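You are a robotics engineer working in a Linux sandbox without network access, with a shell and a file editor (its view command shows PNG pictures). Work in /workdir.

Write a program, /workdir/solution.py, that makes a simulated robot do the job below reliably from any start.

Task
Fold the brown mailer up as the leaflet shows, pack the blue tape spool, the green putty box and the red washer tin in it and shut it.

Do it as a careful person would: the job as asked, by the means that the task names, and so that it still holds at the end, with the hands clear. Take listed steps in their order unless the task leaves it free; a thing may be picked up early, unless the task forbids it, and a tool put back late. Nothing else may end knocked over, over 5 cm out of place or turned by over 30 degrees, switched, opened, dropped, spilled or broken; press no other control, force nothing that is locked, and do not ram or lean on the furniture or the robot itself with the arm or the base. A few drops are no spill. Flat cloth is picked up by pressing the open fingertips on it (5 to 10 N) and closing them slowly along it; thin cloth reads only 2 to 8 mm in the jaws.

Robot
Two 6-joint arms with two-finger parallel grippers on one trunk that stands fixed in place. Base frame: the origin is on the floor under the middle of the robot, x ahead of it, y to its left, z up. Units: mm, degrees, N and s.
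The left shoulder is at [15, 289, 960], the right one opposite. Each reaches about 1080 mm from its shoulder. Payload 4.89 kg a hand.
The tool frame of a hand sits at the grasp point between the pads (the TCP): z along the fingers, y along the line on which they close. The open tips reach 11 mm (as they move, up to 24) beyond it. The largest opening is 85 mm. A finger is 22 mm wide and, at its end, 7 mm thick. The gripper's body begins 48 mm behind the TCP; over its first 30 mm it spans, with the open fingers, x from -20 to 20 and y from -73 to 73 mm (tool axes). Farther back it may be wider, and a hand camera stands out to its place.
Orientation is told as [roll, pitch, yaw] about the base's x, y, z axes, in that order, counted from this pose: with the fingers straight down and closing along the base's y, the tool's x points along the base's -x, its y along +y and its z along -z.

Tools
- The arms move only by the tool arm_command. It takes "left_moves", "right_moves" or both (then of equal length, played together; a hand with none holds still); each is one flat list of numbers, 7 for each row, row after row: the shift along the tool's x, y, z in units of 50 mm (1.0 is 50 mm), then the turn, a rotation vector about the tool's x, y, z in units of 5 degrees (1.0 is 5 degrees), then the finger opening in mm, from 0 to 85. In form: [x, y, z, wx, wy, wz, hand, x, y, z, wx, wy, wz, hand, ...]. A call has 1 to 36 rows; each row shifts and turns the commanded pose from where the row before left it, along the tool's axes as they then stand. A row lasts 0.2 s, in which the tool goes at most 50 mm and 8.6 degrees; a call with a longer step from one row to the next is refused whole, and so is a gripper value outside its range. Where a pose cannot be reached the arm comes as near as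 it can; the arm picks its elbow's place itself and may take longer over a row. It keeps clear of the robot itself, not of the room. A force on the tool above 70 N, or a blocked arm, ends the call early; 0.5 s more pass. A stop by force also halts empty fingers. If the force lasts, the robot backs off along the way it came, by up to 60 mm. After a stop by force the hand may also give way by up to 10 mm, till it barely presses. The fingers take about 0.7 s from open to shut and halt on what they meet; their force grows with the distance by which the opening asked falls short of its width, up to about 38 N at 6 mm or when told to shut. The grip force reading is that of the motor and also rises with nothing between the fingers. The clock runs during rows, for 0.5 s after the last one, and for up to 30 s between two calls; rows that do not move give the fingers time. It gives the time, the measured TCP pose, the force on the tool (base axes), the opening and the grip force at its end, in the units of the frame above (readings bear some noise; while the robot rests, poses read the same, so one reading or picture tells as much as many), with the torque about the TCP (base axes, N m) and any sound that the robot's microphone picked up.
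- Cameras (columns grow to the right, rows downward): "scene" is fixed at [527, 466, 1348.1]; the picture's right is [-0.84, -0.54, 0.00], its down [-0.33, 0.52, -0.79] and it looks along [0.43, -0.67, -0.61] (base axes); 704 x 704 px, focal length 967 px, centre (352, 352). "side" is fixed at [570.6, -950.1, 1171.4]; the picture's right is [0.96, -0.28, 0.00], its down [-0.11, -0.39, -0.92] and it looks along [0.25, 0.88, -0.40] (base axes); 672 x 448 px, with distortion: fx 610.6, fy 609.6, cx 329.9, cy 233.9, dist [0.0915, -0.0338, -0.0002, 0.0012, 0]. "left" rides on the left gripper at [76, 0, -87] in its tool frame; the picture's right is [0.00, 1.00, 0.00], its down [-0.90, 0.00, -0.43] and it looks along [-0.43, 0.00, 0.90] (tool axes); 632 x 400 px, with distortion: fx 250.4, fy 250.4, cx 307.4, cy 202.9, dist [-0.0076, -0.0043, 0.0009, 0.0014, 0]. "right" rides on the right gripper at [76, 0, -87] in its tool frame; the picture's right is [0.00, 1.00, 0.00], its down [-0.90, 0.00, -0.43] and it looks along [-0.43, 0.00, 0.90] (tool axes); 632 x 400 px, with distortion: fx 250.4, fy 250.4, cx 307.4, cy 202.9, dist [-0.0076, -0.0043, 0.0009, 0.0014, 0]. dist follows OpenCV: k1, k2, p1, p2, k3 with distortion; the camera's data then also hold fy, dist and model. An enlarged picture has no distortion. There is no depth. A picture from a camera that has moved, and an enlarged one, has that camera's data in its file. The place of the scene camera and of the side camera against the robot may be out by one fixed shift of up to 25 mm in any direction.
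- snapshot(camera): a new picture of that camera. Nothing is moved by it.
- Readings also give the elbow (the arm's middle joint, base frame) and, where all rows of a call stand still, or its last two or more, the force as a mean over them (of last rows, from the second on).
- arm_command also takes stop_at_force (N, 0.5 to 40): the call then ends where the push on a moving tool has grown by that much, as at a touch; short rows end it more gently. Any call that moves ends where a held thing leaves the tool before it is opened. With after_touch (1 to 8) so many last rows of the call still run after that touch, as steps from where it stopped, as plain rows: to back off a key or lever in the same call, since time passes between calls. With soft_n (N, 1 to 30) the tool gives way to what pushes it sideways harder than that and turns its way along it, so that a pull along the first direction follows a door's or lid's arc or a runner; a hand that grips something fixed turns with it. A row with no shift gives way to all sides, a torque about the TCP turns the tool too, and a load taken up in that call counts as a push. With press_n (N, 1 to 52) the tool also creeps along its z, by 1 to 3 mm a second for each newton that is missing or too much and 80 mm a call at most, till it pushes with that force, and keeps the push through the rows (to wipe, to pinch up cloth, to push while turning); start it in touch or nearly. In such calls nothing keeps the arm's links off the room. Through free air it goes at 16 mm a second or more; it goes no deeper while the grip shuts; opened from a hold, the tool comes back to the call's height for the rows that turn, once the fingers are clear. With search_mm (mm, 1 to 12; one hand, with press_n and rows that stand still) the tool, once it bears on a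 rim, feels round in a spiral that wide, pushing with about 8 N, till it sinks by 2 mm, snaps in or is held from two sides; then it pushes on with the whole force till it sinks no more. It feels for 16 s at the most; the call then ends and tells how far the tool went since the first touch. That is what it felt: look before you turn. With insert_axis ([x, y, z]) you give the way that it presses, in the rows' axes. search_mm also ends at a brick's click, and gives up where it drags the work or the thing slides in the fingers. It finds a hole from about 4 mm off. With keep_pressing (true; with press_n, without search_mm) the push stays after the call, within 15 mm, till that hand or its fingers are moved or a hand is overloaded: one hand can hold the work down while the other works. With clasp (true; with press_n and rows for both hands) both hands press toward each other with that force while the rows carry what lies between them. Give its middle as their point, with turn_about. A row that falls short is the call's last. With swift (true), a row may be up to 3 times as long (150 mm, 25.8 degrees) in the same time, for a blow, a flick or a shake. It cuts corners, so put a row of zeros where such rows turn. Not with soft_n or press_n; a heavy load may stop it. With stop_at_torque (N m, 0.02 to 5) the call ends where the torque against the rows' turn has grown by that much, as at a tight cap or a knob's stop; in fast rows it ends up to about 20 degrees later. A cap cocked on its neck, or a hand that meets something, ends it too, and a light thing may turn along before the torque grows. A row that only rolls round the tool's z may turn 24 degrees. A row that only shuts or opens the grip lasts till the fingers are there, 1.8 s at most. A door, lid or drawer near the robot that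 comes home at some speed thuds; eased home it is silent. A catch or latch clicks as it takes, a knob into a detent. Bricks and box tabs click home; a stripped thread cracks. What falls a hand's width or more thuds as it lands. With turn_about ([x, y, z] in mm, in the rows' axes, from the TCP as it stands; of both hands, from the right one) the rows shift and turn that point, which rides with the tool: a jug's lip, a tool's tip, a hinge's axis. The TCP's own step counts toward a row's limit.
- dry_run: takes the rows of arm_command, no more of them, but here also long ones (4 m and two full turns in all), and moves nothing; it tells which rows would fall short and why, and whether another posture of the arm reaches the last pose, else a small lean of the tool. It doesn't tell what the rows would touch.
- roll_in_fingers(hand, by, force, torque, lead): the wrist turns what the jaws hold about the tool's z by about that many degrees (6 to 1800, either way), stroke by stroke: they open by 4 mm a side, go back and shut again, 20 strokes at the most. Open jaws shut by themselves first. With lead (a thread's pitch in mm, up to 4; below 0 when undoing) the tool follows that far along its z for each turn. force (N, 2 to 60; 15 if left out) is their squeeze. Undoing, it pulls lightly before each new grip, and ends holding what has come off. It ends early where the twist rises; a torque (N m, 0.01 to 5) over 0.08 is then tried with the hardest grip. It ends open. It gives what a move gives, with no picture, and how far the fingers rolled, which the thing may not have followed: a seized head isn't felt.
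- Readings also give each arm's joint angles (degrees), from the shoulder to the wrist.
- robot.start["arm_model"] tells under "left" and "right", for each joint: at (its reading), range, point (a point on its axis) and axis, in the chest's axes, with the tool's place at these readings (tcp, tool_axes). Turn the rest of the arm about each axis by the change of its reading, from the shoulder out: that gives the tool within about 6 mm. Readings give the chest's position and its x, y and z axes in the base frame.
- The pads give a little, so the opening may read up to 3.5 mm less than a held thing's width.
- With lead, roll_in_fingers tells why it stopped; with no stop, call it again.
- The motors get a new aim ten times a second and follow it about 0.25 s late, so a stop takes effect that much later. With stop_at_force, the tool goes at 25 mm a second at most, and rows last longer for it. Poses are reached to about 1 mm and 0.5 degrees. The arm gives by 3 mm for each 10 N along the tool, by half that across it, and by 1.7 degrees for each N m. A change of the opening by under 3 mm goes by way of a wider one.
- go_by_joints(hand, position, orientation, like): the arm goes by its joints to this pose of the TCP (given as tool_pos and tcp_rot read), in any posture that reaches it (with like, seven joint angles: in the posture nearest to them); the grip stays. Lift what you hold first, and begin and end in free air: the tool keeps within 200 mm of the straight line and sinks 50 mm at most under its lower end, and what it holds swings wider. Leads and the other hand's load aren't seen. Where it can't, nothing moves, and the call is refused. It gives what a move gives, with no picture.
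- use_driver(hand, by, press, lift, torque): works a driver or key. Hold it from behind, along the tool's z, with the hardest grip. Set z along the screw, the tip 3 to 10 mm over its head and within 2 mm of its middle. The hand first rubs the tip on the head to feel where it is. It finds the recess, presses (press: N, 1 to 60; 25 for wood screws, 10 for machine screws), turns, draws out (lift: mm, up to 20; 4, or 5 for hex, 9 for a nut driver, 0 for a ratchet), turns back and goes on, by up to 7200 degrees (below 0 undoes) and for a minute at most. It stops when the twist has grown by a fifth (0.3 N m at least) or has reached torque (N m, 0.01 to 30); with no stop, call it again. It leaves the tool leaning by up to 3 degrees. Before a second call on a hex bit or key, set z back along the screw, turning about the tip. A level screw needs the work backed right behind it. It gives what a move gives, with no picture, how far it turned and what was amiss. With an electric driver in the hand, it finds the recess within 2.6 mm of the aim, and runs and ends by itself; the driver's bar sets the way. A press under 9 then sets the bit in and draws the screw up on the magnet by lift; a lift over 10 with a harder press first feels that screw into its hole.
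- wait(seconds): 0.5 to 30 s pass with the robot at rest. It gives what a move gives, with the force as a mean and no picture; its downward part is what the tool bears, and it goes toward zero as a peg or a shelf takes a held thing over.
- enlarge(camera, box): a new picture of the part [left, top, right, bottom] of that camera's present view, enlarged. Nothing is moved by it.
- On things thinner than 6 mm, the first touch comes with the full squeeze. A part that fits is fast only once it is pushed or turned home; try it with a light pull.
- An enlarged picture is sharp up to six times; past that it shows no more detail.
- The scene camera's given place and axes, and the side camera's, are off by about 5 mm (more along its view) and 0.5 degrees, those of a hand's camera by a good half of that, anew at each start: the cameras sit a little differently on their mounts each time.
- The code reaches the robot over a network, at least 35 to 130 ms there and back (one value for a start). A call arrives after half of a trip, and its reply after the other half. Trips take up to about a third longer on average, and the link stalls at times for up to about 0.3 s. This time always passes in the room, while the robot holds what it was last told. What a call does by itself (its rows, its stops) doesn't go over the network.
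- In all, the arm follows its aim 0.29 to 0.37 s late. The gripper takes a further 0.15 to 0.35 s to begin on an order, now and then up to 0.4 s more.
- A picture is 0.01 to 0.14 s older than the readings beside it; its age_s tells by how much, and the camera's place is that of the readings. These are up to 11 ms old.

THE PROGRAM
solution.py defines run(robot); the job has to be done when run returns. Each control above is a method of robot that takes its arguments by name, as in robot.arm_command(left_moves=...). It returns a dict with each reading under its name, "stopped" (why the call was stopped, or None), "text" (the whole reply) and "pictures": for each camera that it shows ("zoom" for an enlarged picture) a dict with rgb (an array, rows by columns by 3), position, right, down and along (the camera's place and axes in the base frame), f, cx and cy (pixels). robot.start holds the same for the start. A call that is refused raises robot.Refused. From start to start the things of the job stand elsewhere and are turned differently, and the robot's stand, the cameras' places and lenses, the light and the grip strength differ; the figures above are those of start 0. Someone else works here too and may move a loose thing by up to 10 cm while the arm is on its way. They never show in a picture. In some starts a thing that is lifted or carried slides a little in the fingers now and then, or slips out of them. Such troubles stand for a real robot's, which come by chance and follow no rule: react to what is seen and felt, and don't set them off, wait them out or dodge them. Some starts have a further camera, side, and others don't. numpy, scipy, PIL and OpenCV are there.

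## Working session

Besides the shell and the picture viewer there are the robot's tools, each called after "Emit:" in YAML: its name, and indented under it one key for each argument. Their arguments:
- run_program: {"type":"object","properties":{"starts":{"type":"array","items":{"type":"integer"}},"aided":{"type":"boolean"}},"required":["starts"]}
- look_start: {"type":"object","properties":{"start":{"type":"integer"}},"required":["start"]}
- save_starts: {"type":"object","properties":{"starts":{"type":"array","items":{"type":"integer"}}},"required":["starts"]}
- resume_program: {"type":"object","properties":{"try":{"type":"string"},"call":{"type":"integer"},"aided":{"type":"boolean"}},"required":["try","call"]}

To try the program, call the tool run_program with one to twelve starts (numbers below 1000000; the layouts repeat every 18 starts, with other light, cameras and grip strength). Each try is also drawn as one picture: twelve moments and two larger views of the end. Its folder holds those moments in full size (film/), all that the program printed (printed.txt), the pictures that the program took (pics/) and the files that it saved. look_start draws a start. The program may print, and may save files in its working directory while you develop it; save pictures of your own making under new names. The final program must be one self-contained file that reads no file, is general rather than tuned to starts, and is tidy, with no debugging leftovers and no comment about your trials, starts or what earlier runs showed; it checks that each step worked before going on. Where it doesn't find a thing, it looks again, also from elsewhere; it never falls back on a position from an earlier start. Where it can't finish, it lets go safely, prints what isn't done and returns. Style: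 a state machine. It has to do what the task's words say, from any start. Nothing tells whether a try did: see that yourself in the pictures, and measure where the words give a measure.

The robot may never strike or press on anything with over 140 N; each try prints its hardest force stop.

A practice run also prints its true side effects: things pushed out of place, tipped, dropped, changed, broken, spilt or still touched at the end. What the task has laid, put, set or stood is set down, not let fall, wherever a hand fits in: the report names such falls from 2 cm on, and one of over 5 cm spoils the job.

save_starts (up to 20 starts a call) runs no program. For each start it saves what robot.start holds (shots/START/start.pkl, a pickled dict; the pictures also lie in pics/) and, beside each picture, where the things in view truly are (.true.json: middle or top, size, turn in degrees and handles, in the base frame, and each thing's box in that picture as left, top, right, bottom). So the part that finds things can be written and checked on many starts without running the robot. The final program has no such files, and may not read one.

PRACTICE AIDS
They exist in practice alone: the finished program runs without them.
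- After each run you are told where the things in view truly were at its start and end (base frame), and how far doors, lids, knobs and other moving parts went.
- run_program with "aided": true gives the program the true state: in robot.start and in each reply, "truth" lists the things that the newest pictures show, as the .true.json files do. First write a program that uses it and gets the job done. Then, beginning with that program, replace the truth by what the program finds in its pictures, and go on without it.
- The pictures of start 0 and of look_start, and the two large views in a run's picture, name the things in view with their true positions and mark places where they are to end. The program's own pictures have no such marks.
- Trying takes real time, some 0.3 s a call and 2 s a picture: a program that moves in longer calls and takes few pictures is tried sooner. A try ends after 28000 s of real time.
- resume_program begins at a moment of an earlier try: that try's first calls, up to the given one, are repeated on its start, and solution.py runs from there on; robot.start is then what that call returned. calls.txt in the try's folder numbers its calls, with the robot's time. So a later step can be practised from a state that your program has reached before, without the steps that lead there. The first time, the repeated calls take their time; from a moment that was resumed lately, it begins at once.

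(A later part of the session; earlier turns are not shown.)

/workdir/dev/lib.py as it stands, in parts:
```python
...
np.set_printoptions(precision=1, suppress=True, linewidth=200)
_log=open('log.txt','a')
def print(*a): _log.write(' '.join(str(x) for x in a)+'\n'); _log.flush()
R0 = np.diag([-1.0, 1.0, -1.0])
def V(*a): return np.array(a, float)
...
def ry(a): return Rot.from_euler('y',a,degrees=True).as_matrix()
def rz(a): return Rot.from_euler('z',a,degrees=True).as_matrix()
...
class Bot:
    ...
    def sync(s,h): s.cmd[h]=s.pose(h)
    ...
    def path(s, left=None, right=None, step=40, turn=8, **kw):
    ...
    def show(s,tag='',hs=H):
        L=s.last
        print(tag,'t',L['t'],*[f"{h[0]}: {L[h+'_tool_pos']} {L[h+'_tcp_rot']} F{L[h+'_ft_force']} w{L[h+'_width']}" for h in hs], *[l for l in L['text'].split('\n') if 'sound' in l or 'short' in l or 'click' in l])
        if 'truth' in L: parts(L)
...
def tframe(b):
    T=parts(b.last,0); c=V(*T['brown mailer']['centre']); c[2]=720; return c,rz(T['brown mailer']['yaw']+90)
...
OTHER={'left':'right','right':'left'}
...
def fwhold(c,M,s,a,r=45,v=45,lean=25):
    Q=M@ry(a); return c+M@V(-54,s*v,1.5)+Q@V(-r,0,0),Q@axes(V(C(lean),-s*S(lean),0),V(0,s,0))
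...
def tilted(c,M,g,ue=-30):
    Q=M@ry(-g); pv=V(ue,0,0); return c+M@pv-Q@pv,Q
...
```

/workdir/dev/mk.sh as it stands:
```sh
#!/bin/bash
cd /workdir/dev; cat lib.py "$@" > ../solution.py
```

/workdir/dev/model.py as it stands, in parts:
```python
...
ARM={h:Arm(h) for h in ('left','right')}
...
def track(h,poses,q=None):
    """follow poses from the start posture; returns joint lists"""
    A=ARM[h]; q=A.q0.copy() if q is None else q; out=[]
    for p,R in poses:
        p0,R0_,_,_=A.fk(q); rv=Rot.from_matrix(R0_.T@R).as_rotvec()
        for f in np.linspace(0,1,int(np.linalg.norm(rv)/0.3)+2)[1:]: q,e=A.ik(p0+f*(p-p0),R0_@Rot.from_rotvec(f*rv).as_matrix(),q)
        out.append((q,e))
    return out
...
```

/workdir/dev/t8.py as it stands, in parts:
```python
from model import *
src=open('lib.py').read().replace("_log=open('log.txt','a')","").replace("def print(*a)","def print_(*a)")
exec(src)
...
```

```bash
cd /workdir/dev; cat > t9.py <<'E'
from model import *
src=open('lib.py').read().replace("_log=open('log.txt','a')","").replace("def print(*a)","def print_(*a)")
exec(src)
print(ARM['left'].rng.T,ARM['right'].rng.T)
M=np.eye(3)
for edge in (515,580,650):
  for cy in (-220,-160,-100):
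    c=V(edge+30,cy,720); o=[]
    for g,a,r,v,lean in ((0,0,12.5,35,0),(15,0,12.5,35,0),(0,0,50,45,25),(0,0,50,45,10)):
        ps=[fwhold(c,M,1,x,140,v,lean) for x in (90,60,30)]+[fwhold(*tilted(c,M,g),1,a,r,v,lean)]
        q,e=track('left',ps)[-1]; o.append(f'{np.int32(q)}{"!%d"%e if e>1 else ""}')
    print(edge,cy,*o)
E
python3 t9.py
```

```text
[[-170.  -95.    2.  -66. -170. -175.]
 [ 170.  112.  164.  273.  170.  175.]] [[-170.  -95.    2.  -66. -170. -175.]
 [ 170.  112.  164.  273.  170.  175.]]
515 -220 [ 61  89  61 240 151 -89] [  60  103   36  258  147 -114] [ 56  83  84 258 121 -90] [ 61  85  74 250 141 -89]
515 -160 [ 58  85  74 250 148 -90] [  57   97   54  268  144 -112] [ 52  82  94 267 117 -90] [ 58  83  85 259 138 -89]
515 -100 [ 54  83  85 258 144 -90] [  54   93   68  273  141 -109]!18 [ 47  83 102 273 112 -90]!14 [ 54  82  95 267 134 -89]
580 -220 [ 56  91  55 237 146 -90] [  55  106   28  250  142 -110] [ 50  84  80 254 115 -90] [ 56  86  70 247 136 -89]
580 -160 [ 53  87  69 246 143 -90] [  52   99   49  262  139 -108] [ 46  83  89 263 111 -90] [ 52  84  81 255 132 -89]
580 -100 [ 49  84  80 254 139 -89] [  48   95   63  270  136 -106] [ 40  82  98 270 105 -90] [ 48  83  91 264 128 -90]
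650 -220 [ 51  94  47 231 141 -90] [  50  112    8  236  138 -107]!54 [ 45  86  73 249 110 -90] [ 50  88  64 242 130 -90]
650 -160 [ 47  89  62 241 137 -89] [  47  102   39  253  135 -105] [ 40  84  83 257 105 -90] [ 46  85  75 251 126 -90]
650 -100 [ 43  86  73 249 133 -89] [  43   97   55  263  131 -103] [ 35  82  91 264 100 -90] [ 42  83  85 259 122 -90]
```

```bash
cd /workdir/dev; cat >> lib.py <<'E'
CAMP=V(76,0,-87)
def lookpose(target,height,yaw=0,pitch=12,ahead=0):
    R=rz(yaw)@ry(pitch)@R0; eye=target+rz(yaw)@V(-ahead,0,height); return eye-R@CAMP,R,85
E
cat > e24.py <<'E'
def main(robot):
    b=Bot(robot); c,M=tframe(b)
    PARK={'left':(V(520,330,1000),R0,85),'right':(V(520,-520,1000),R0,85)}
    b.path(left=[PARK['left']],right=[lookpose(V(740,-230,720),430,0,16)]); robot.snapshot(camera='right')
    b.path(left=[lookpose(V(740,60,720),430,0,16)],right=[PARK['right']]); robot.snapshot(camera='left')
    for h in ('left','right'):
        for yaw in (0,-80,80) if h=='right' else (0,80,-80):
            try: b.path(**{h:[lookpose(c,290,yaw*.5,10,30),lookpose(c,290,yaw,10,30)],OTHER[h]:[PARK[OTHER[h]]]})
            except Abort: b.sync(h)
            robot.snapshot(camera=h)
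        b.path(**{h:[lookpose(c,290,0,10,30),PARK[h]]})
    b.show()
E
./mk.sh e24.py
```

```text
(no output)
```

Emit:
run_program:
  starts: [0,1,2,3,5,9,10,13,14,15,17,8]
  aided: true

```text
start 0: the program ran to its end; ended at 6 s after 3 calls; force stops 0; side effects: none; picture: runs/034_start0/film.png
truly, at the start (base frame, mm): brown mailer middle [720.0, -198.0, 721.0], turned -85.0 degrees; blue tape spool middle [920.0, 23.0, 728.0], turned -78.0 degrees; brown mailer inside top [724.0, -198.0, 723.0], turned -85.0 degrees; green putty box middle [873.0, -464.0, 729.0], turned 18.0 degrees; red washer tin middle [1035.0, 33.0, 728.0], turned 89.0 degrees; brown mailer right front ear middle [648.0, -319.0, 721.0], turned to -0.0 degrees (shut 90.0, open 0.0); brown mailer right inner wall middle [736.0, -384.0, 721.0], turned to 0.0 degrees (shut 90.0, open 0.0); brown mailer right wall top middle [733.0, -353.0, 721.0], turned to 0.0 degrees (shut 90.0, open 0.0); brown mailer right outer wall middle [731.0, -320.0, 721.0], turned to -0.0 degrees (shut 90.0, open 0.0); brown mailer left inner wall middle [704.0, -13.0, 721.0], turned to 0.0 degrees (shut 90.0, open 0.0); brown mailer front wall middle [638.0, -206.0, 721.0], turned to -0.0 degrees (shut 90.0, open 0.0); brown mailer left front ear middle [629.0, -92.0, 721.0], turned to -0.0 degrees (shut 90.0, open 0.0); brown mailer left wall top middle [707.0, -44.0, 721.0], turned to 0.0 degrees (shut 90.0, open 0.0); brown mailer left outer wall middle [709.0, -76.0, 721.0], turned to -0.0 degrees (shut 90.0, open 0.0); brown mailer right back ear middle [811.0, -305.0, 721.0], turned to 0.0 degrees (shut 90.0, open 0.0); yellow screen middle [787.0, 305.0, 741.0], turned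 -90.0 degrees
truly, at the end (base frame, mm): brown mailer middle [720.0, -198.0, 721.0], turned -85.0 degrees; blue tape spool middle [920.0, 23.0, 728.0], turned -78.0 degrees; brown mailer inside top [724.0, -198.0, 723.0], turned -85.0 degrees; green putty box middle [873.0, -464.0, 729.0], turned 18.0 degrees; red washer tin middle [1035.0, 33.0, 728.0], turned 89.0 degrees; brown mailer left inner wall middle [704.0, -13.0, 721.0], turned to 0.0 degrees (shut 90.0, open 0.0); brown mailer left wall top middle [707.0, -44.0, 721.0], turned to 0.0 degrees (shut 90.0, open 0.0); brown mailer left back ear middle [791.0, -78.0, 721.0], turned to 0.0 degrees (shut 90.0, open 0.0); brown mailer left outer wall middle [709.0, -76.0, 721.0], turned to -0.0 degrees (shut 90.0, open 0.0); brown mailer right front ear middle [648.0, -319.0, 721.0], turned to -0.0 degrees (shut 90.0, open 0.0); brown mailer left lid wing middle [875.0, -81.0, 721.0], turned to 0.0 degrees (shut 90.0, open 0.0); brown mailer right inner wall middle [736.0, -384.0, 721.0], turned to 0.0 degrees (shut 90.0, open 0.0); yellow screen middle [787.0, 305.0, 741.0], turned -90.0 degrees; yellow screen middle [845.0, 305.0, 741.0], turned -90.0 degrees; brown mailer right wall top middle [733.0, -353.0, 721.0], turned to 0.0 degrees (shut 90.0, open 0.0); brown mailer left front ear middle [629.0, -92.0, 721.0], turned to -0.0 degrees (shut 90.0, open 0.0)
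truly, parts that move: brown mailer right front ear turns from 90 (shut) to 0 (open) degrees: -0 at the start, -0 to -0 on the way, -0 at the end; brown mailer right inner wall turns from 90 (shut) to 0 (open) degrees: 0 at the start, 0 to 0 on the way, 0 at the end; brown mailer right wall top turns from 90 (shut) to 0 (open) degrees: 0 at the start, 0 to 0 on the way, 0 at the end; brown mailer right outer wall turns from 90 (shut) to 0 (open) degrees: -0 at the start, -0 to -0 on the way, -0 at the end; brown mailer left inner wall turns from 90 (shut) to 0 (open) degrees: 0 at the start, 0 to 0 on the way, 0 at the end; brown mailer front wall turns from 90 (shut) to 0 (open) degrees: -0 at the start, -0 to -0 on the way, -0 at the end; brown mailer left front ear turns from 90 (shut) to 0 (open) degrees: -0 at the start, -0 to -0 on the way, -0 at the end; brown mailer left wall top turns from 90 (shut) to 0 (open) degrees: 0 at the start, 0 to 0 on the way, 0 at the end

start 1: the program ran to its end; ended at 6 s after 3 calls; force stops 0; side effects: none; picture: runs/034_start1/film.png
truly, at the start (base frame, mm): brown mailer middle [715.0, -234.0, 721.0], turned -87.0 degrees; blue tape spool middle [997.0, -26.0, 728.0], turned 142.0 degrees; brown mailer inside top [719.0, -234.0, 723.0], turned -87.0 degrees; green putty box middle [947.0, -469.0, 729.0], turned -3.0 degrees; red washer tin middle [876.0, 116.0, 728.0], turned 68.0 degrees; brown mailer right front ear middle [639.0, -352.0, 721.0], turned to -0.0 degrees (shut 90.0, open 0.0); brown mailer front wall middle [633.0, -238.0, 721.0], turned to -0.0 degrees (shut 90.0, open 0.0); brown mailer left inner wall middle [707.0, -48.0, 721.0], turned to 0.0 degrees (shut 90.0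, open 0.0); brown mailer right outer wall middle [721.0, -357.0, 721.0], turned to -0.0 degrees (shut 90.0, open 0.0); brown mailer left front ear middle [629.0, -125.0, 721.0], turned to -0.0 degrees (shut 90.0, open 0.0); brown mailer right wall top middle [722.0, -389.0, 721.0], turned to 0.0 degrees (shut 90.0, open 0.0); brown mailer left wall top middle [709.0, -80.0, 721.0], turned to 0.0 degrees (shut 90.0, open 0.0); brown mailer right inner wall middle [724.0, -421.0, 721.0], turned to 0.0 degrees (shut 90.0, open 0.0); brown mailer left outer wall middle [710.0, -112.0, 721.0], turned to -0.0 degrees (shut 90.0, open 0.0); yellow screen middle [787.0, 305.0, 741.0], turned -90.0 degrees; brown mailer right back ear middle [802.0, -344.0, 721.0], turned to 0.0 degrees (shut 90.0, open 0.0)
truly, at the end (base frame, mm): brown mailer middle [715.0, -234.0, 721.0], turned -87.0 degrees; blue tape spool middle [997.0, -26.0, 728.0], turned 142.0 degrees; brown mailer inside top [719.0, -234.0, 723.0], turned -87.0 degrees; green putty box middle [947.0, -469.0, 729.0], turned -3.0 degrees; red washer tin middle [876.0, 116.0, 728.0], turned 68.0 degrees; brown mailer right front ear middle [639.0, -352.0, 721.0], turned to -0.0 degrees (shut 90.0, open 0.0); brown mailer left inner wall middle [707.0, -48.0, 721.0], turned to 0.0 degrees (shut 90.0, open 0.0); brown mailer right inner wall middle [724.0, -421.0, 721.0], turned to 0.0 degrees (shut 90.0, open 0.0); brown mailer left wall top middle [709.0, -80.0, 721.0], turned to 0.0 degrees (shut 90.0, open 0.0); brown mailer right wall top middle [722.0, -389.0, 721.0], turned to 0.0 degrees (shut 90.0, open 0.0); brown mailer left back ear middle [792.0, -117.0, 721.0], turned to 0.0 degrees (shut 90.0, open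 0.0); brown mailer left outer wall middle [710.0, -112.0, 721.0], turned to -0.0 degrees (shut 90.0, open 0.0); yellow screen middle [787.0, 305.0, 741.0], turned -90.0 degrees; brown mailer right outer wall middle [721.0, -357.0, 721.0], turned to -0.0 degrees (shut 90.0, open 0.0); yellow screen middle [845.0, 305.0, 741.0], turned -90.0 degrees; brown mailer left lid wing middle [876.0, -124.0, 721.0], turned to 0.0 degrees (shut 90.0, open 0.0)
truly, parts that move: brown mailer right front ear turns from 90 (shut) to 0 (open) degrees: -0 at the start, -0 to -0 on the way, -0 at the end; brown mailer front wall turns from 90 (shut) to 0 (open) degrees: -0 at the start, -0 to -0 on the way, -0 at the end; brown mailer left inner wall turns from 90 (shut) to 0 (open) degrees: 0 at the start, 0 to 0 on the way, 0 at the end; brown mailer right outer wall turns from 90 (shut) to 0 (open) degrees: -0 at the start, -0 to -0 on the way, -0 at the end; brown mailer left front ear turns from 90 (shut) to 0 (open) degrees: -0 at the start, -0 to -0 on the way, -0 at the end; brown mailer right wall top turns from 90 (shut) to 0 (open) degrees: 0 at the start, 0 to 0 on the way, 0 at the end; brown mailer left wall top turns from 90 (shut) to 0 (open) degrees: 0 at the start, 0 to 0 on the way, 0 at the end; brown mailer right inner wall turns from 90 (shut) to 0 (open) degrees: 0 at the start, 0 to 0 on the way, 0 at the end

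start 2: the program ran to its end; ended at 6 s after 3 calls; force stops 0; side effects: none; picture: runs/034_start2/film.png
truly, at the start (base frame, mm): brown mailer middle [761.0, -304.0, 721.0], turned -73.0 degrees; blue tape spool middle [881.0, 124.0, 728.0], turned 109.0 degrees; brown mailer inside top [765.0, -303.0, 723.0], turned -73.0 degrees; green putty box middle [912.0, -446.0, 729.0], turned -89.0 degrees; red washer tin middle [869.0, -60.0, 728.0], turned 1.0 degrees; yellow screen middle [737.0, 305.0, 741.0], turned -90.0 degrees; brown mailer front wall middle [682.0, -327.0, 721.0], turned to 0.0 degrees (shut 90.0, open 0.0); yellow screen middle [795.0, 305.0, 741.0], turned -90.0 degrees; brown mailer left inner wall middle [708.0, -125.0, 721.0], turned to 0.0 degrees (shut 90.0, open 0.0); screen board middle [795.0, 305.0, 729.0], turned -90.0 degrees; brown mailer left front ear middle [650.0, -218.0, 721.0], turned to -0.0 degrees (shut 90.0, open 0.0); red nozzle middle [680.0, 416.0, 731.0], turned -90.0 degrees; brown mailer right front ear middle [715.0, -436.0, 721.0], turned to -0.0 degrees (shut 90.0, open 0.0); brown mailer left wall top middle [717.0, -155.0, 721.0], turned to 0.0 degrees (shut 90.0, open 0.0); flush cap middle [755.0, 400.0, 733.0], turned -90.0 degrees; yellow screen middle [853.0, 305.0, 741.0], turned -90.0 degrees
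truly, at the end (base frame, mm): brown mailer middle [761.0, -304.0, 721.0], turned -73.0 degrees; blue tape spool middle [881.0, 124.0, 728.0], turned 109.0 degrees; brown mailer inside top [765.0, -303.0, 723.0], turned -73.0 degrees; green putty box middle [912.0, -446.0, 729.0], turned -89.0 degrees; red washer tin middle [869.0, -60.0, 728.0], turned 1.0 degrees; brown mailer right front ear middle [715.0, -436.0, 721.0], turned to -0.0 degrees (shut 90.0, open 0.0); brown mailer front wall middle [682.0, -327.0, 721.0], turned to 0.0 degrees (shut 90.0, open 0.0); yellow screen middle [795.0, 305.0, 741.0], turned -90.0 degrees; brown mailer left inner wall middle [708.0, -125.0, 721.0], turned to 0.0 degrees (shut 90.0, open 0.0); yellow screen middle [853.0, 305.0, 741.0], turned -90.0 degrees; screen board middle [795.0, 305.0, 729.0], turned -90.0 degrees; brown mailer left wall top middle [717.0, -155.0, 721.0], turned to 0.0 degrees (shut 90.0, open 0.0); brown mailer right outer wall middle [796.0, -421.0, 721.0], turned to -0.0 degrees (shut 90.0, open 0.0); brown mailer right wall top middle [805.0, -452.0, 721.0], turned to 0.0 degrees (shut 90.0, open 0.0); brown mailer left back ear middle [807.0, -172.0, 721.0], turned to 0.0 degrees (shut 90.0, open 0.0); brown mailer right inner wall middle [814.0, -483.0, 721.0], turned to 0.0 degrees (shut 90.0, open 0.0)
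truly, parts that move: brown mailer front wall turns from 90 (shut) to 0 (open) degrees: 0 at the start, 0 to 0 on the way, 0 at the end; brown mailer left inner wall turns from 90 (shut) to 0 (open) degrees: 0 at the start, 0 to 0 on the way, 0 at the end; brown mailer left front ear turns from 90 (shut) to 0 (open) degrees: -0 at the start, -0 to -0 on the way, -0 at the end; brown mailer right front ear turns from 90 (shut) to 0 (open) degrees: -0 at the start, -0 to -0 on the way, -0 at the end; brown mailer left wall top turns from 90 (shut) to 0 (open) degrees: 0 at the start, 0 to 0 on the way, 0 at the end; brown mailer left back ear turns from 90 (shut) to 0 (open) degrees: 0 at the start, 0 to 0 on the way, 0 at the end; brown mailer back wall turns from 90 (shut) to 0 (open) degrees: -0 at the start, -0 to -0 on the way, -0 at the end; brown mailer left outer wall turns from 90 (shut) to 0 (open) degrees: -0 at the start, -0 to -0 on the way, -0 at the end

start 3: the program ran to its end; ended at 6 s after 3 calls; force stops 0; side effects: none; picture: runs/034_start3/film.png
truly, at the start (base frame, mm): brown mailer middle [719.0, -122.0, 721.0], turned -103.0 degrees; blue tape spool middle [941.0, 37.0, 728.0], turned 142.0 degrees; brown mailer inside top [723.0, -123.0, 723.0], turned -103.0 degrees; green putty box middle [966.0, -466.0, 729.0], turned 42.0 degrees; red washer tin middle [1007.0, -96.0, 728.0], turned -174.0 degrees; brown mailer left front ear middle [666.0, 8.0, 721.0], turned to -0.0 degrees (shut 90.0, open 0.0); brown mailer right inner wall middle [676.0, -303.0, 721.0], turned to 0.0 degrees (shut 90.0, open 0.0); brown mailer right wall top middle [683.0, -272.0, 721.0], turned to 0.0 degrees (shut 90.0, open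 0.0); brown mailer left inner wall middle [763.0, 60.0, 721.0], turned to 0.0 degrees (shut 90.0, open 0.0); brown mailer left wall top middle [755.0, 29.0, 721.0], turned to 0.0 degrees (shut 90.0, open 0.0); brown mailer left outer wall middle [748.0, -3.0, 721.0], turned to -0.0 degrees (shut 90.0, open 0.0); brown mailer right front ear middle [613.0, -213.0, 721.0], turned to -0.0 degrees (shut 90.0, open 0.0); brown mailer right outer wall middle [691.0, -241.0, 721.0], turned to -0.0 degrees (shut 90.0, open 0.0); brown mailer front wall middle [639.0, -103.0, 721.0], turned to -0.0 degrees (shut 90.0, open 0.0); brown mailer right back ear middle [772.0, -251.0, 721.0], turned to 0.0 degrees (shut 90.0, open 0.0); brown mailer left back ear middle [825.0, -30.0, 721.0], turned to 0.0 degrees (shut 90.0, open 0.0)
truly, at the end (base frame, mm): brown mailer middle [719.0, -122.0, 721.0], turned -103.0 degrees; blue tape spool middle [941.0, 37.0, 728.0], turned 142.0 degrees; brown mailer inside top [723.0, -123.0, 723.0], turned -103.0 degrees; green putty box middle [966.0, -466.0, 729.0], turned 42.0 degrees; red washer tin middle [1007.0, -96.0, 728.0], turned -174.0 degrees; brown mailer left inner wall middle [763.0, 60.0, 721.0], turned to 0.0 degrees (shut 90.0, open 0.0); brown mailer left wall top middle [755.0, 29.0, 721.0], turned to 0.0 degrees (shut 90.0, open 0.0); brown mailer left outer wall middle [748.0, -3.0, 721.0], turned to -0.0 degrees (shut 90.0, open 0.0); brown mailer left back ear middle [825.0, -30.0, 721.0], turned to 0.0 degrees (shut 90.0, open 0.0); brown mailer left front ear middle [666.0, 8.0, 721.0], turned to -0.0 degrees (shut 90.0, open 0.0); brown mailer left lid wing middle [904.0, -60.0, 721.0], turned to 0.0 degrees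 (shut 90.0, open 0.0); yellow screen middle [787.0, 305.0, 741.0], turned -90.0 degrees; yellow screen middle [845.0, 305.0, 741.0], turned -90.0 degrees; brown mailer right inner wall middle [676.0, -303.0, 721.0], turned to 0.0 degrees (shut 90.0, open 0.0); brown mailer back wall middle [800.0, -141.0, 721.0], turned to -0.0 degrees (shut 90.0, open 0.0); brown mailer front wall middle [639.0, -103.0, 721.0], turned to -0.0 degrees (shut 90.0, open 0.0)
truly, parts that move: brown mailer left front ear turns from 90 (shut) to 0 (open) degrees: -0 at the start, -0 to -0 on the way, -0 at the end; brown mailer right inner wall turns from 90 (shut) to 0 (open) degrees: 0 at the start, 0 to 0 on the way, 0 at the end; brown mailer right wall top turns from 90 (shut) to 0 (open) degrees: 0 at the start, 0 to 0 on the way, 0 at the end; brown mailer left inner wall turns from 90 (shut) to 0 (open) degrees: 0 at the start, 0 to 0 on the way, 0 at the end; brown mailer left wall top turns from 90 (shut) to 0 (open) degrees: 0 at the start, 0 to 0 on the way, 0 at the end; brown mailer left outer wall turns from 90 (shut) to 0 (open) degrees: -0 at the start, -0 to -0 on the way, -0 at the end; brown mailer right front ear turns from 90 (shut) to 0 (open) degrees: -0 at the start, -0 to -0 on the way, -0 at the end; brown mailer right outer wall turns from 90 (shut) to 0 (open) degrees: -0 at the start, -0 to -0 on the way, -0 at the end

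start 5: the program ran to its end; ended at 6 s after 3 calls; force stops 0; side effects: none; picture: runs/034_start5/film.png
truly, at the start (base frame, mm): brown mailer middle [785.0, -57.0, 721.0], turned -108.0 degrees; blue tape spool middle [835.0, 240.0, 728.0], turned 56.0 degrees; brown mailer inside top [789.0, -58.0, 723.0], turned -108.0 degrees; green putty box middle [862.0, -365.0, 729.0], turned 170.0 degrees; red washer tin middle [960.0, 193.0, 728.0], turned 89.0 degrees; brown mailer right inner wall middle [727.0, -234.0, 721.0], turned to 0.0 degrees (shut 90.0, open 0.0); brown mailer right wall top middle [737.0, -204.0, 721.0], turned to 0.0 degrees (shut 90.0, open 0.0); brown mailer right front ear middle [672.0, -139.0, 721.0], turned to -0.0 degrees (shut 90.0, open 0.0); brown mailer right outer wall middle [747.0, -173.0, 721.0], turned to -0.0 degrees (shut 90.0, open 0.0); brown mailer right back ear middle [827.0, -191.0, 721.0], turned to 0.0 degrees (shut 90.0, open 0.0); yellow screen middle [787.0, 405.0, 741.0], turned -90.0 degrees; brown mailer front wall middle [707.0, -31.0, 721.0], turned to 0.0 degrees (shut 90.0, open 0.0); yellow screen middle [845.0, 405.0, 741.0], turned -90.0 degrees; brown mailer right lid wing middle [910.0, -207.0, 721.0], turned to 0.0 degrees (shut 90.0, open 0.0); red nozzle middle [730.0, 516.0, 731.0], turned -90.0 degrees; screen board middle [845.0, 405.0, 729.0], turned -90.0 degrees
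truly, at the end (base frame, mm): brown mailer middle [785.0, -57.0, 721.0], turned -108.0 degrees; blue tape spool middle [835.0, 240.0, 728.0], turned 56.0 degrees; brown mailer inside top [789.0, -58.0, 723.0], turned -108.0 degrees; green putty box middle [862.0, -365.0, 729.0], turned 170.0 degrees; red washer tin middle [960.0, 193.0, 728.0], turned 89.0 degrees; brown mailer left front ear middle [743.0, 76.0, 721.0], turned to -0.0 degrees (shut 90.0, open 0.0); brown mailer left outer wall middle [824.0, 59.0, 721.0], turned to -0.0 degrees (shut 90.0, open 0.0); brown mailer left wall top middle [834.0, 90.0, 721.0], turned to 0.0 degrees (shut 90.0, open 0.0); brown mailer left inner wall middle [844.0, 120.0, 721.0], turned to 0.0 degrees (shut 90.0, open 0.0); brown mailer front wall middle [707.0, -31.0, 721.0], turned to 0.0 degrees (shut 90.0, open 0.0); brown mailer left back ear middle [898.0, 25.0, 721.0], turned to 0.0 degrees (shut 90.0, open 0.0); brown mailer back wall middle [864.0, -83.0, 721.0], turned to -0.0 degrees (shut 90.0, open 0.0); brown mailer left lid wing middle [974.0, -11.0, 721.0], turned to 0.0 degrees (shut 90.0, open 0.0); brown mailer right front ear middle [672.0, -139.0, 721.0], turned to -0.0 degrees (shut 90.0, open 0.0); brown mailer lid middle [942.0, -109.0, 721.0], turned to -0.0 degrees (shut 90.0, open 0.0); brown mailer right outer wall middle [747.0, -173.0, 721.0], turned to -0.0 degrees (shut 90.0, open 0.0)
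truly, parts that move: brown mailer right inner wall turns from 90 (shut) to 0 (open) degrees: 0 at the start, 0 to 0 on the way, 0 at the end; brown mailer right wall top turns from 90 (shut) to 0 (open) degrees: 0 at the start, 0 to 0 on the way, 0 at the end; brown mailer right front ear turns from 90 (shut) to 0 (open) degrees: -0 at the start, -0 to -0 on the way, -0 at the end; brown mailer right outer wall turns from 90 (shut) to 0 (open) degrees: -0 at the start, -0 to -0 on the way, -0 at the end; brown mailer right back ear turns from 90 (shut) to 0 (open) degrees: 0 at the start, 0 to 0 on the way, 0 at the end; brown mailer front wall turns from 90 (shut) to 0 (open) degrees: 0 at the start, 0 to 0 on the way, 0 at the end; brown mailer right lid wing turns from 90 (shut) to 0 (open) degrees: 0 at the start, 0 to 0 on the way, 0 at the end; brown mailer back wall turns from 90 (shut) to 0 (open) degrees: -0 at the start, -0 to -0 on the way, -0 at the end

start 9: the program ran to its end; ended at 6 s after 3 calls; force stops 0; side effects: none; picture: runs/034_start9/film.png
truly, at the start (base frame, mm): brown mailer middle [737.0, -153.0, 721.0], turned -108.0 degrees; blue tape spool middle [1005.0, 178.0, 728.0], turned -6.0 degrees; brown mailer inside top [740.0, -154.0, 723.0], turned -108.0 degrees; green putty box middle [885.0, -359.0, 729.0], turned 55.0 degrees; red washer tin middle [933.0, 7.0, 728.0], turned -9.0 degrees; brown mailer right inner wall middle [680.0, -330.0, 721.0], turned to 0.0 degrees (shut 90.0, open 0.0); brown mailer right wall top middle [689.0, -300.0, 721.0], turned to 0.0 degrees (shut 90.0, open 0.0); brown mailer right outer wall middle [699.0, -269.0, 721.0], turned to -0.0 degrees (shut 90.0, open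 0.0); brown mailer right front ear middle [624.0, -236.0, 721.0], turned to -0.0 degrees (shut 90.0, open 0.0); brown mailer right back ear middle [780.0, -286.0, 721.0], turned to 0.0 degrees (shut 90.0, open 0.0); brown mailer right lid wing middle [862.0, -301.0, 721.0], turned to 0.0 degrees (shut 90.0, open 0.0); brown mailer front wall middle [658.0, -128.0, 721.0], turned to 0.0 degrees (shut 90.0, open 0.0); brown mailer back wall middle [816.0, -178.0, 721.0], turned to -0.0 degrees (shut 90.0, open 0.0); brown mailer left front ear middle [693.0, -20.0, 721.0], turned to -0.0 degrees (shut 90.0, open 0.0); brown mailer lid middle [893.0, -203.0, 721.0], turned to -0.0 degrees (shut 90.0, open 0.0); brown mailer left inner wall middle [793.0, 25.0, 721.0], turned to 0.0 degrees (shut 90.0, open 0.0)
truly, at the end (base frame, mm): brown mailer middle [737.0, -153.0, 721.0], turned -108.0 degrees; blue tape spool middle [1005.0, 178.0, 728.0], turned -6.0 degrees; brown mailer inside top [740.0, -154.0, 723.0], turned -108.0 degrees; green putty box middle [885.0, -359.0, 729.0], turned 55.0 degrees; red washer tin middle [933.0, 7.0, 728.0], turned -9.0 degrees; brown mailer left inner wall middle [793.0, 25.0, 721.0], turned to 0.0 degrees (shut 90.0, open 0.0); brown mailer left wall top middle [784.0, -5.0, 721.0], turned to 0.0 degrees (shut 90.0, open 0.0); brown mailer left outer wall middle [774.0, -36.0, 721.0], turned to -0.0 degrees (shut 90.0, open 0.0); brown mailer left front ear middle [693.0, -20.0, 721.0], turned to -0.0 degrees (shut 90.0, open 0.0); brown mailer left back ear middle [849.0, -69.0, 721.0], turned to 0.0 degrees (shut 90.0, open 0.0); brown mailer right inner wall middle [680.0, -330.0, 721.0], turned to 0.0 degrees (shut 90.0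, open 0.0); brown mailer right wall top middle [689.0, -300.0, 721.0], turned to 0.0 degrees (shut 90.0, open 0.0); brown mailer front wall middle [658.0, -128.0, 721.0], turned to 0.0 degrees (shut 90.0, open 0.0); brown mailer left lid wing middle [925.0, -105.0, 721.0], turned to 0.0 degrees (shut 90.0, open 0.0); brown mailer right front ear middle [624.0, -236.0, 721.0], turned to -0.0 degrees (shut 90.0, open 0.0); brown mailer back wall middle [816.0, -178.0, 721.0], turned to -0.0 degrees (shut 90.0, open 0.0)
truly, parts that move: brown mailer right inner wall turns from 90 (shut) to 0 (open) degrees: 0 at the start, 0 to 0 on the way, 0 at the end; brown mailer right wall top turns from 90 (shut) to 0 (open) degrees: 0 at the start, 0 to 0 on the way, 0 at the end; brown mailer right outer wall turns from 90 (shut) to 0 (open) degrees: -0 at the start, -0 to -0 on the way, -0 at the end; brown mailer right front ear turns from 90 (shut) to 0 (open) degrees: -0 at the start, -0 to -0 on the way, -0 at the end; brown mailer right back ear turns from 90 (shut) to 0 (open) degrees: 0 at the start, 0 to 0 on the way, 0 at the end; brown mailer right lid wing turns from 90 (shut) to 0 (open) degrees: 0 at the start, 0 to 0 on the way, 0 at the end; brown mailer front wall turns from 90 (shut) to 0 (open) degrees: 0 at the start, 0 to 0 on the way, 0 at the end; brown mailer back wall turns from 90 (shut) to 0 (open) degrees: -0 at the start, -0 to -0 on the way, -0 at the end

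start 10: the program ran to its end; ended at 6 s after 3 calls; force stops 0; side effects: none; picture: runs/034_start10/film.png
truly, at the start (base frame, mm): brown mailer middle [717.0, -97.0, 721.0], turned -91.0 degrees; blue tape spool middle [913.0, 82.0, 728.0], turned -70.0 degrees; brown mailer inside top [721.0, -97.0, 723.0], turned -91.0 degrees; green putty box middle [876.0, -390.0, 729.0], turned 166.0 degrees; red washer tin middle [888.0, 268.0, 728.0], turned 99.0 degrees; brown mailer right front ear middle [633.0, -209.0, 721.0], turned to -0.0 degrees (shut 90.0, open 0.0); brown mailer right inner wall middle [713.0, -283.0, 721.0], turned to 0.0 degrees (shut 90.0, open 0.0); brown mailer right wall top middle [714.0, -251.0, 721.0], turned to 0.0 degrees (shut 90.0, open 0.0); brown mailer right outer wall middle [715.0, -219.0, 721.0], turned to -0.0 degrees (shut 90.0, open 0.0); brown mailer left inner wall middle [721.0, 90.0, 721.0], turned to 0.0 degrees (shut 90.0, open 0.0); brown mailer front wall middle [634.0, -95.0, 721.0], turned to -0.0 degrees (shut 90.0, open 0.0); brown mailer left front ear middle [638.0, 19.0, 721.0], turned to -0.0 degrees (shut 90.0, open 0.0); brown mailer left wall top middle [720.0, 58.0, 721.0], turned to 0.0 degrees (shut 90.0, open 0.0); brown mailer left outer wall middle [719.0, 26.0, 721.0], turned to -0.0 degrees (shut 90.0, open 0.0); brown mailer right back ear middle [796.0, -212.0, 721.0], turned to 0.0 degrees (shut 90.0, open 0.0); brown mailer left back ear middle [801.0, 15.0, 721.0], turned to 0.0 degrees (shut 90.0, open 0.0)
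truly, at the end (base frame, mm): brown mailer middle [717.0, -97.0, 721.0], turned -91.0 degrees; blue tape spool middle [913.0, 82.0, 728.0], turned -70.0 degrees; brown mailer inside top [721.0, -97.0, 723.0], turned -91.0 degrees; green putty box middle [876.0, -390.0, 729.0], turned 166.0 degrees; red washer tin middle [888.0, 268.0, 728.0], turned 99.0 degrees; brown mailer left inner wall middle [721.0, 90.0, 721.0], turned to 0.0 degrees (shut 90.0, open 0.0); brown mailer left wall top middle [720.0, 58.0, 721.0], turned to 0.0 degrees (shut 90.0, open 0.0); brown mailer left back ear middle [801.0, 15.0, 721.0], turned to 0.0 degrees (shut 90.0, open 0.0); brown mailer left outer wall middle [719.0, 26.0, 721.0], turned to -0.0 degrees (shut 90.0, open 0.0); brown mailer left lid wing middle [884.0, 3.0, 721.0], turned to 0.0 degrees (shut 90.0, open 0.0); brown mailer left front ear middle [638.0, 19.0, 721.0], turned to -0.0 degrees (shut 90.0, open 0.0); brown mailer back wall middle [800.0, -98.0, 721.0], turned to -0.0 degrees (shut 90.0, open 0.0); brown mailer lid middle [881.0, -100.0, 721.0], turned to -0.0 degrees (shut 90.0, open 0.0); brown mailer front wall middle [634.0, -95.0, 721.0], turned to -0.0 degrees (shut 90.0, open 0.0); brown mailer tuck flap middle [959.0, -101.0, 721.0], turned to -0.0 degrees (shut 90.0, open 0.0); brown mailer right inner wall middle [713.0, -283.0, 721.0], turned to 0.0 degrees (shut 90.0, open 0.0)
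truly, parts that move: brown mailer right front ear turns from 90 (shut) to 0 (open) degrees: -0 at the start, -0 to -0 on the way, -0 at the end; brown mailer right inner wall turns from 90 (shut) to 0 (open) degrees: 0 at the start, 0 to 0 on the way, 0 at the end; brown mailer right wall top turns from 90 (shut) to 0 (open) degrees: 0 at the start, 0 to 0 on the way, 0 at the end; brown mailer right outer wall turns from 90 (shut) to 0 (open) degrees: -0 at the start, -0 to -0 on the way, -0 at the end; brown mailer left inner wall turns from 90 (shut) to 0 (open) degrees: 0 at the start, 0 to 0 on the way, 0 at the end; brown mailer front wall turns from 90 (shut) to 0 (open) degrees: -0 at the start, -0 to -0 on the way, -0 at the end; brown mailer left front ear turns from 90 (shut) to 0 (open) degrees: -0 at the start, -0 to -0 on the way, -0 at the end; brown mailer left wall top turns from 90 (shut) to 0 (open) degrees: 0 at the start, 0 to 0 on the way, 0 at the end

start 13: the program ran to its end; ended at 5 s after 3 calls; force stops 0; side effects: none; picture: runs/034_start13/film.png
truly, at the start (base frame, mm): brown mailer middle [778.0, -160.0, 721.0], turned -119.0 degrees; blue tape spool middle [762.0, 104.0, 728.0], turned 10.0 degrees; brown mailer inside top [782.0, -162.0, 723.0], turned -119.0 degrees; green putty box middle [1044.0, -368.0, 729.0], turned -34.0 degrees; red washer tin middle [981.0, 3.0, 728.0], turned -18.0 degrees; brown mailer right inner wall middle [688.0, -323.0, 721.0], turned to 0.0 degrees (shut 90.0, open 0.0); brown mailer right wall top middle [703.0, -295.0, 721.0], turned to 0.0 degrees (shut 90.0, open 0.0); brown mailer right front ear middle [652.0, -219.0, 721.0], turned to -0.0 degrees (shut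 90.0, open 0.0); brown mailer right outer wall middle [719.0, -267.0, 721.0], turned to -0.0 degrees (shut 90.0, open 0.0); brown mailer right back ear middle [795.0, -298.0, 721.0], turned to 0.0 degrees (shut 90.0, open 0.0); brown mailer left front ear middle [762.0, -21.0, 721.0], turned to -0.0 degrees (shut 90.0, open 0.0); brown mailer front wall middle [706.0, -119.0, 721.0], turned to 0.0 degrees (shut 90.0, open 0.0); brown mailer right lid wing middle [873.0, -330.0, 721.0], turned to 0.0 degrees (shut 90.0, open 0.0); brown mailer back wall middle [851.0, -200.0, 721.0], turned to -0.0 degrees (shut 90.0, open 0.0); brown mailer left outer wall middle [838.0, -52.0, 721.0], turned to -0.0 degrees (shut 90.0, open 0.0); brown mailer left wall top middle [853.0, -24.0, 721.0], turned to 0.0 degrees (shut 90.0, open 0.0)
truly, at the end (base frame, mm): brown mailer middle [778.0, -160.0, 721.0], turned -119.0 degrees; blue tape spool middle [762.0, 104.0, 728.0], turned 10.0 degrees; brown mailer inside top [782.0, -162.0, 723.0], turned -119.0 degrees; green putty box middle [1044.0, -368.0, 729.0], turned -34.0 degrees; red washer tin middle [981.0, 3.0, 728.0], turned -18.0 degrees; brown mailer left front ear middle [762.0, -21.0, 721.0], turned to -0.0 degrees (shut 90.0, open 0.0); brown mailer left inner wall middle [869.0, 4.0, 721.0], turned to 0.0 degrees (shut 90.0, open 0.0); brown mailer left wall top middle [853.0, -24.0, 721.0], turned to 0.0 degrees (shut 90.0, open 0.0); brown mailer left outer wall middle [838.0, -52.0, 721.0], turned to -0.0 degrees (shut 90.0, open 0.0); brown mailer right inner wall middle [688.0, -323.0, 721.0], turned to 0.0 degrees (shut 90.0, open 0.0); brown mailer front wall middle [706.0, -119.0, 721.0], turned to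 0.0 degrees (shut 90.0, open 0.0); brown mailer left back ear middle [905.0, -100.0, 721.0], turned to 0.0 degrees (shut 90.0, open 0.0); brown mailer right wall top middle [703.0, -295.0, 721.0], turned to 0.0 degrees (shut 90.0, open 0.0); yellow screen middle [787.0, 355.0, 741.0], turned -90.0 degrees; yellow screen middle [845.0, 355.0, 741.0], turned -90.0 degrees; brown mailer right outer wall middle [719.0, -267.0, 721.0], turned to -0.0 degrees (shut 90.0, open 0.0)
truly, parts that move: brown mailer right inner wall turns from 90 (shut) to 0 (open) degrees: 0 at the start, 0 to 0 on the way, 0 at the end; brown mailer right wall top turns from 90 (shut) to 0 (open) degrees: 0 at the start, 0 to 0 on the way, 0 at the end; brown mailer right front ear turns from 90 (shut) to 0 (open) degrees: -0 at the start, -0 to -0 on the way, -0 at the end; brown mailer right outer wall turns from 90 (shut) to 0 (open) degrees: -0 at the start, -0 to -0 on the way, -0 at the end; brown mailer right back ear turns from 90 (shut) to 0 (open) degrees: 0 at the start, 0 to 0 on the way, 0 at the end; brown mailer left front ear turns from 90 (shut) to 0 (open) degrees: -0 at the start, -0 to -0 on the way, -0 at the end; brown mailer front wall turns from 90 (shut) to 0 (open) degrees: 0 at the start, 0 to 0 on the way, 0 at the end; brown mailer right lid wing turns from 90 (shut) to 0 (open) degrees: 0 at the start, 0 to 0 on the way, 0 at the end

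start 14: the program ran to its end; ended at 7 s after 3 calls; force stops 0; side effects: none; picture: runs/034_start14/film.png
truly, at the start (base frame, mm): brown mailer middle [746.0, -256.0, 721.0], turned 18.0 degrees; blue tape spool middle [777.0, 155.0, 728.0], turned 142.0 degrees; brown mailer inside top [745.0, -253.0, 723.0], turned 18.0 degrees; green putty box middle [847.0, -405.0, 729.0], turned 173.0 degrees; red washer tin middle [927.0, 38.0, 728.0], turned -141.0 degrees; brown mailer left front ear middle [663.0, -369.0, 721.0], turned to -0.0 degrees (shut 90.0, open 0.0); brown mailer left wall top middle [599.0, -304.0, 721.0], turned to -0.0 degrees (shut 90.0, open 0.0); brown mailer left outer wall middle [629.0, -294.0, 721.0], turned to -0.0 degrees (shut 90.0, open 0.0); brown mailer left inner wall middle [568.0, -314.0, 721.0], turned to -0.0 degrees (shut 90.0, open 0.0); brown mailer tuck flap middle [672.0, -26.0, 721.0], turned to -0.0 degrees (shut 90.0, open 0.0); brown mailer front wall middle [771.0, -335.0, 721.0], turned to 0.0 degrees (shut 90.0, open 0.0); brown mailer left back ear middle [613.0, -214.0, 721.0], turned to 0.0 degrees (shut 90.0, open 0.0); brown mailer left lid wing middle [597.0, -131.0, 721.0], turned to 0.0 degrees (shut 90.0, open 0.0); brown mailer lid middle [696.0, -100.0, 721.0], turned to -0.0 degrees (shut 90.0, open 0.0); brown mailer back wall middle [721.0, -177.0, 721.0], turned to -0.0 degrees (shut 90.0, open 0.0); brown mailer right lid wing middle [794.0, -68.0, 721.0], turned to 0.0 degrees (shut 90.0, open 0.0)
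truly, at the end (base frame, mm): brown mailer middle [746.0, -256.0, 721.0], turned 18.0 degrees; blue tape spool middle [777.0, 155.0, 728.0], turned 142.0 degrees; brown mailer inside top [745.0, -253.0, 723.0], turned 18.0 degrees; green putty box middle [847.0, -405.0, 729.0], turned 173.0 degrees; red washer tin middle [927.0, 38.0, 728.0], turned -141.0 degrees; brown mailer left front ear middle [663.0, -369.0, 721.0], turned to -0.0 degrees (shut 90.0, open 0.0); brown mailer left inner wall middle [568.0, -314.0, 721.0], turned to -0.0 degrees (shut 90.0, open 0.0); brown mailer tuck flap middle [672.0, -26.0, 721.0], turned to -0.0 degrees (shut 90.0, open 0.0); brown mailer right lid wing middle [794.0, -68.0, 721.0], turned to 0.0 degrees (shut 90.0, open 0.0); brown mailer left wall top middle [599.0, -304.0, 721.0], turned to -0.0 degrees (shut 90.0, open 0.0); brown mailer lid middle [696.0, -100.0, 721.0], turned to -0.0 degrees (shut 90.0, open 0.0); brown mailer left outer wall middle [629.0, -294.0, 721.0], turned to -0.0 degrees (shut 90.0, open 0.0); brown mailer right back ear middle [829.0, -144.0, 721.0], turned to 0.0 degrees (shut 90.0, open 0.0); yellow screen middle [795.0, 355.0, 741.0], turned -90.0 degrees; yellow screen middle [737.0, 355.0, 741.0], turned -90.0 degrees; brown mailer back wall middle [721.0, -177.0, 721.0], turned to -0.0 degrees (shut 90.0, open 0.0)
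truly, parts that move: brown mailer left front ear turns from 90 (shut) to 0 (open) degrees: -0 at the start, -0 to -0 on the way, -0 at the end; brown mailer left wall top turns from 90 (shut) to 0 (open) degrees: -0 at the start, -0 to -0 on the way, -0 at the end; brown mailer left outer wall turns from 90 (shut) to 0 (open) degrees: -0 at the start, -0 to -0 on the way, -0 at the end; brown mailer left inner wall turns from 90 (shut) to 0 (open) degrees: -0 at the start, -0 to -0 on the way, -0 at the end; brown mailer tuck flap turns from 90 (shut) to 0 (open) degrees: -0 at the start, -0 to -0 on the way, -0 at the end; brown mailer front wall turns from 90 (shut) to 0 (open) degrees: 0 at the start, 0 to 0 on the way, 0 at the end; brown mailer left back ear turns from 90 (shut) to 0 (open) degrees: 0 at the start, 0 to 0 on the way, 0 at the end; brown mailer left lid wing turns from 90 (shut) to 0 (open) degrees: 0 at the start, 0 to 0 on the way, 0 at the end

start 15: the program ran to its end; ended at 6 s after 3 calls; force stops 0; side effects: none; picture: runs/034_start15/film.png
truly, at the start (base frame, mm): brown mailer middle [753.0, -179.0, 721.0], turned -80.0 degrees; blue tape spool middle [725.0, 163.0, 728.0], turned 71.0 degrees; brown mailer inside top [757.0, -178.0, 723.0], turned -80.0 degrees; green putty box middle [976.0, -334.0, 729.0], turned -50.0 degrees; red washer tin middle [1024.0, 134.0, 728.0], turned -70.0 degrees; yellow screen middle [787.0, 405.0, 741.0], turned -90.0 degrees; yellow screen middle [845.0, 405.0, 741.0], turned -90.0 degrees; screen board middle [845.0, 405.0, 729.0], turned -90.0 degrees; brown mailer right front ear middle [693.0, -305.0, 721.0], turned to -0.0 degrees (shut 90.0, open 0.0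); yellow screen middle [903.0, 405.0, 741.0], turned -90.0 degrees; red nozzle middle [730.0, 516.0, 731.0], turned -90.0 degrees; flush cap middle [805.0, 500.0, 733.0], turned -90.0 degrees; brown mailer left inner wall middle [721.0, 5.0, 721.0], turned to 0.0 degrees (shut 90.0, open 0.0); brown mailer front wall middle [672.0, -193.0, 721.0], turned to 0.0 degrees (shut 90.0, open 0.0); brown mailer right wall top middle [781.0, -331.0, 721.0], turned to 0.0 degrees (shut 90.0, open 0.0); brown mailer right outer wall middle [775.0, -299.0, 721.0], turned to -0.0 degrees (shut 90.0, open 0.0)
truly, at the end (base frame, mm): brown mailer middle [753.0, -179.0, 721.0], turned -80.0 degrees; blue tape spool middle [725.0, 163.0, 728.0], turned 71.0 degrees; brown mailer inside top [757.0, -178.0, 723.0], turned -80.0 degrees; green putty box middle [976.0, -334.0, 729.0], turned -50.0 degrees; red washer tin middle [1024.0, 134.0, 728.0], turned -70.0 degrees; brown mailer left inner wall middle [721.0, 5.0, 721.0], turned to 0.0 degrees (shut 90.0, open 0.0); brown mailer left wall top middle [726.0, -26.0, 721.0], turned to 0.0 degrees (shut 90.0, open 0.0); brown mailer left back ear middle [814.0, -53.0, 721.0], turned to 0.0 degrees (shut 90.0, open 0.0); brown mailer left outer wall middle [732.0, -58.0, 721.0], turned to -0.0 degrees (shut 90.0, open 0.0); brown mailer left lid wing middle [898.0, -48.0, 721.0], turned to 0.0 degrees (shut 90.0, open 0.0); brown mailer left front ear middle [653.0, -81.0, 721.0], turned to -0.0 degrees (shut 90.0, open 0.0); brown mailer right front ear middle [693.0, -305.0, 721.0], turned to -0.0 degrees (shut 90.0, open 0.0); brown mailer back wall middle [835.0, -164.0, 721.0], turned to -0.0 degrees (shut 90.0, open 0.0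); brown mailer right inner wall middle [786.0, -363.0, 721.0], turned to 0.0 degrees (shut 90.0, open 0.0); brown mailer lid middle [915.0, -150.0, 721.0], turned to -0.0 degrees (shut 90.0, open 0.0); brown mailer right wall top middle [781.0, -331.0, 721.0], turned to 0.0 degrees (shut 90.0, open 0.0)
truly, parts that move: brown mailer right front ear turns from 90 (shut) to 0 (open) degrees: -0 at the start, -0 to -0 on the way, -0 at the end; brown mailer left inner wall turns from 90 (shut) to 0 (open) degrees: 0 at the start, 0 to 0 on the way, 0 at the end; brown mailer front wall turns from 90 (shut) to 0 (open) degrees: 0 at the start, 0 to 0 on the way, 0 at the end; brown mailer right wall top turns from 90 (shut) to 0 (open) degrees: 0 at the start, 0 to 0 on the way, 0 at the end; brown mailer right outer wall turns from 90 (shut) to 0 (open) degrees: -0 at the start, -0 to -0 on the way, -0 at the end; brown mailer back wall turns from 90 (shut) to 0 (open) degrees: -0 at the start, -0 to -0 on the way, -0 at the end; brown mailer right back ear turns from 90 (shut) to 0 (open) degrees: 0 at the start, 0 to 0 on the way, 0 at the end; brown mailer right inner wall turns from 90 (shut) to 0 (open) degrees: 0 at the start, 0 to 0 on the way, 0 at the end

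start 17: the program ran to its end; ended at 6 s after 3 calls; force stops 0; side effects: none; picture: runs/034_start17/film.png
truly, at the start (base frame, mm): brown mailer middle [692.0, -206.0, 721.0], turned -107.0 degrees; blue tape spool middle [915.0, -11.0, 728.0], turned 25.0 degrees; brown mailer inside top [696.0, -207.0, 723.0], turned -107.0 degrees; green putty box middle [893.0, -398.0, 729.0], turned 154.0 degrees; red washer tin middle [794.0, 152.0, 728.0], turned -27.0 degrees; brown mailer right inner wall middle [636.0, -384.0, 721.0], turned to 0.0 degrees (shut 90.0, open 0.0); brown mailer right wall top middle [645.0, -353.0, 721.0], turned to 0.0 degrees (shut 90.0, open 0.0); brown mailer right outer wall middle [655.0, -323.0, 721.0], turned to -0.0 degrees (shut 90.0, open 0.0); brown mailer right back ear middle [736.0, -339.0, 721.0], turned to 0.0 degrees (shut 90.0, open 0.0); brown mailer left inner wall middle [748.0, -28.0, 721.0], turned to 0.0 degrees (shut 90.0, open 0.0); brown mailer left front ear middle [648.0, -73.0, 721.0], turned to -0.0 degrees (shut 90.0, open 0.0); brown mailer left wall top middle [739.0, -58.0, 721.0], turned to 0.0 degrees (shut 90.0, open 0.0); brown mailer right front ear middle [580.0, -290.0, 721.0], turned to -0.0 degrees (shut 90.0, open 0.0); brown mailer right lid wing middle [818.0, -354.0, 721.0], turned to 0.0 degrees (shut 90.0, open 0.0); brown mailer left outer wall middle [729.0, -89.0, 721.0], turned to -0.0 degrees (shut 90.0, open 0.0); brown mailer back wall middle [771.0, -231.0, 721.0], turned to -0.0 degrees (shut 90.0, open 0.0)
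truly, at the end (base frame, mm): brown mailer middle [692.0, -206.0, 721.0], turned -107.0 degrees; blue tape spool middle [915.0, -11.0, 728.0], turned 25.0 degrees; brown mailer inside top [696.0, -207.0, 723.0], turned -107.0 degrees; green putty box middle [893.0, -398.0, 729.0], turned 154.0 degrees; red washer tin middle [794.0, 152.0, 728.0], turned -27.0 degrees; brown mailer right inner wall middle [636.0, -384.0, 721.0], turned to 0.0 degrees (shut 90.0, open 0.0); brown mailer left inner wall middle [748.0, -28.0, 721.0], turned to 0.0 degrees (shut 90.0, open 0.0); brown mailer right wall top middle [645.0, -353.0, 721.0], turned to 0.0 degrees (shut 90.0, open 0.0); brown mailer left wall top middle [739.0, -58.0, 721.0], turned to 0.0 degrees (shut 90.0, open 0.0); brown mailer left outer wall middle [729.0, -89.0, 721.0], turned to -0.0 degrees (shut 90.0, open 0.0); brown mailer right front ear middle [580.0, -290.0, 721.0], turned to -0.0 degrees (shut 90.0, open 0.0); brown mailer right outer wall middle [655.0, -323.0, 721.0], turned to -0.0 degrees (shut 90.0, open 0.0); brown mailer left front ear middle [648.0, -73.0, 721.0], turned to -0.0 degrees (shut 90.0, open 0.0); brown mailer left back ear middle [804.0, -122.0, 721.0], turned to 0.0 degrees (shut 90.0, open 0.0); brown mailer right back ear middle [736.0, -339.0, 721.0], turned to 0.0 degrees (shut 90.0, open 0.0); brown mailer left lid wing middle [880.0, -157.0, 721.0], turned to 0.0 degrees (shut 90.0, open 0.0)
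truly, parts that move: brown mailer right inner wall turns from 90 (shut) to 0 (open) degrees: 0 at the start, 0 to 0 on the way, 0 at the end; brown mailer right wall top turns from 90 (shut) to 0 (open) degrees: 0 at the start, 0 to 0 on the way, 0 at the end; brown mailer right outer wall turns from 90 (shut) to 0 (open) degrees: -0 at the start, -0 to -0 on the way, -0 at the end; brown mailer right back ear turns from 90 (shut) to 0 (open) degrees: 0 at the start, 0 to 0 on the way, 0 at the end; brown mailer left inner wall turns from 90 (shut) to 0 (open) degrees: 0 at the start, 0 to 0 on the way, 0 at the end; brown mailer left front ear turns from 90 (shut) to 0 (open) degrees: -0 at the start, -0 to -0 on the way, -0 at the end; brown mailer left wall top turns from 90 (shut) to 0 (open) degrees: 0 at the start, 0 to 0 on the way, 0 at the end; brown mailer right front ear turns from 90 (shut) to 0 (open) degrees: -0 at the start, -0 to -0 on the way, -0 at the end

start 8: the program ran to its end; ended at 5 s after 3 calls; force stops 0; side effects: none; picture: runs/034_start8/film.png
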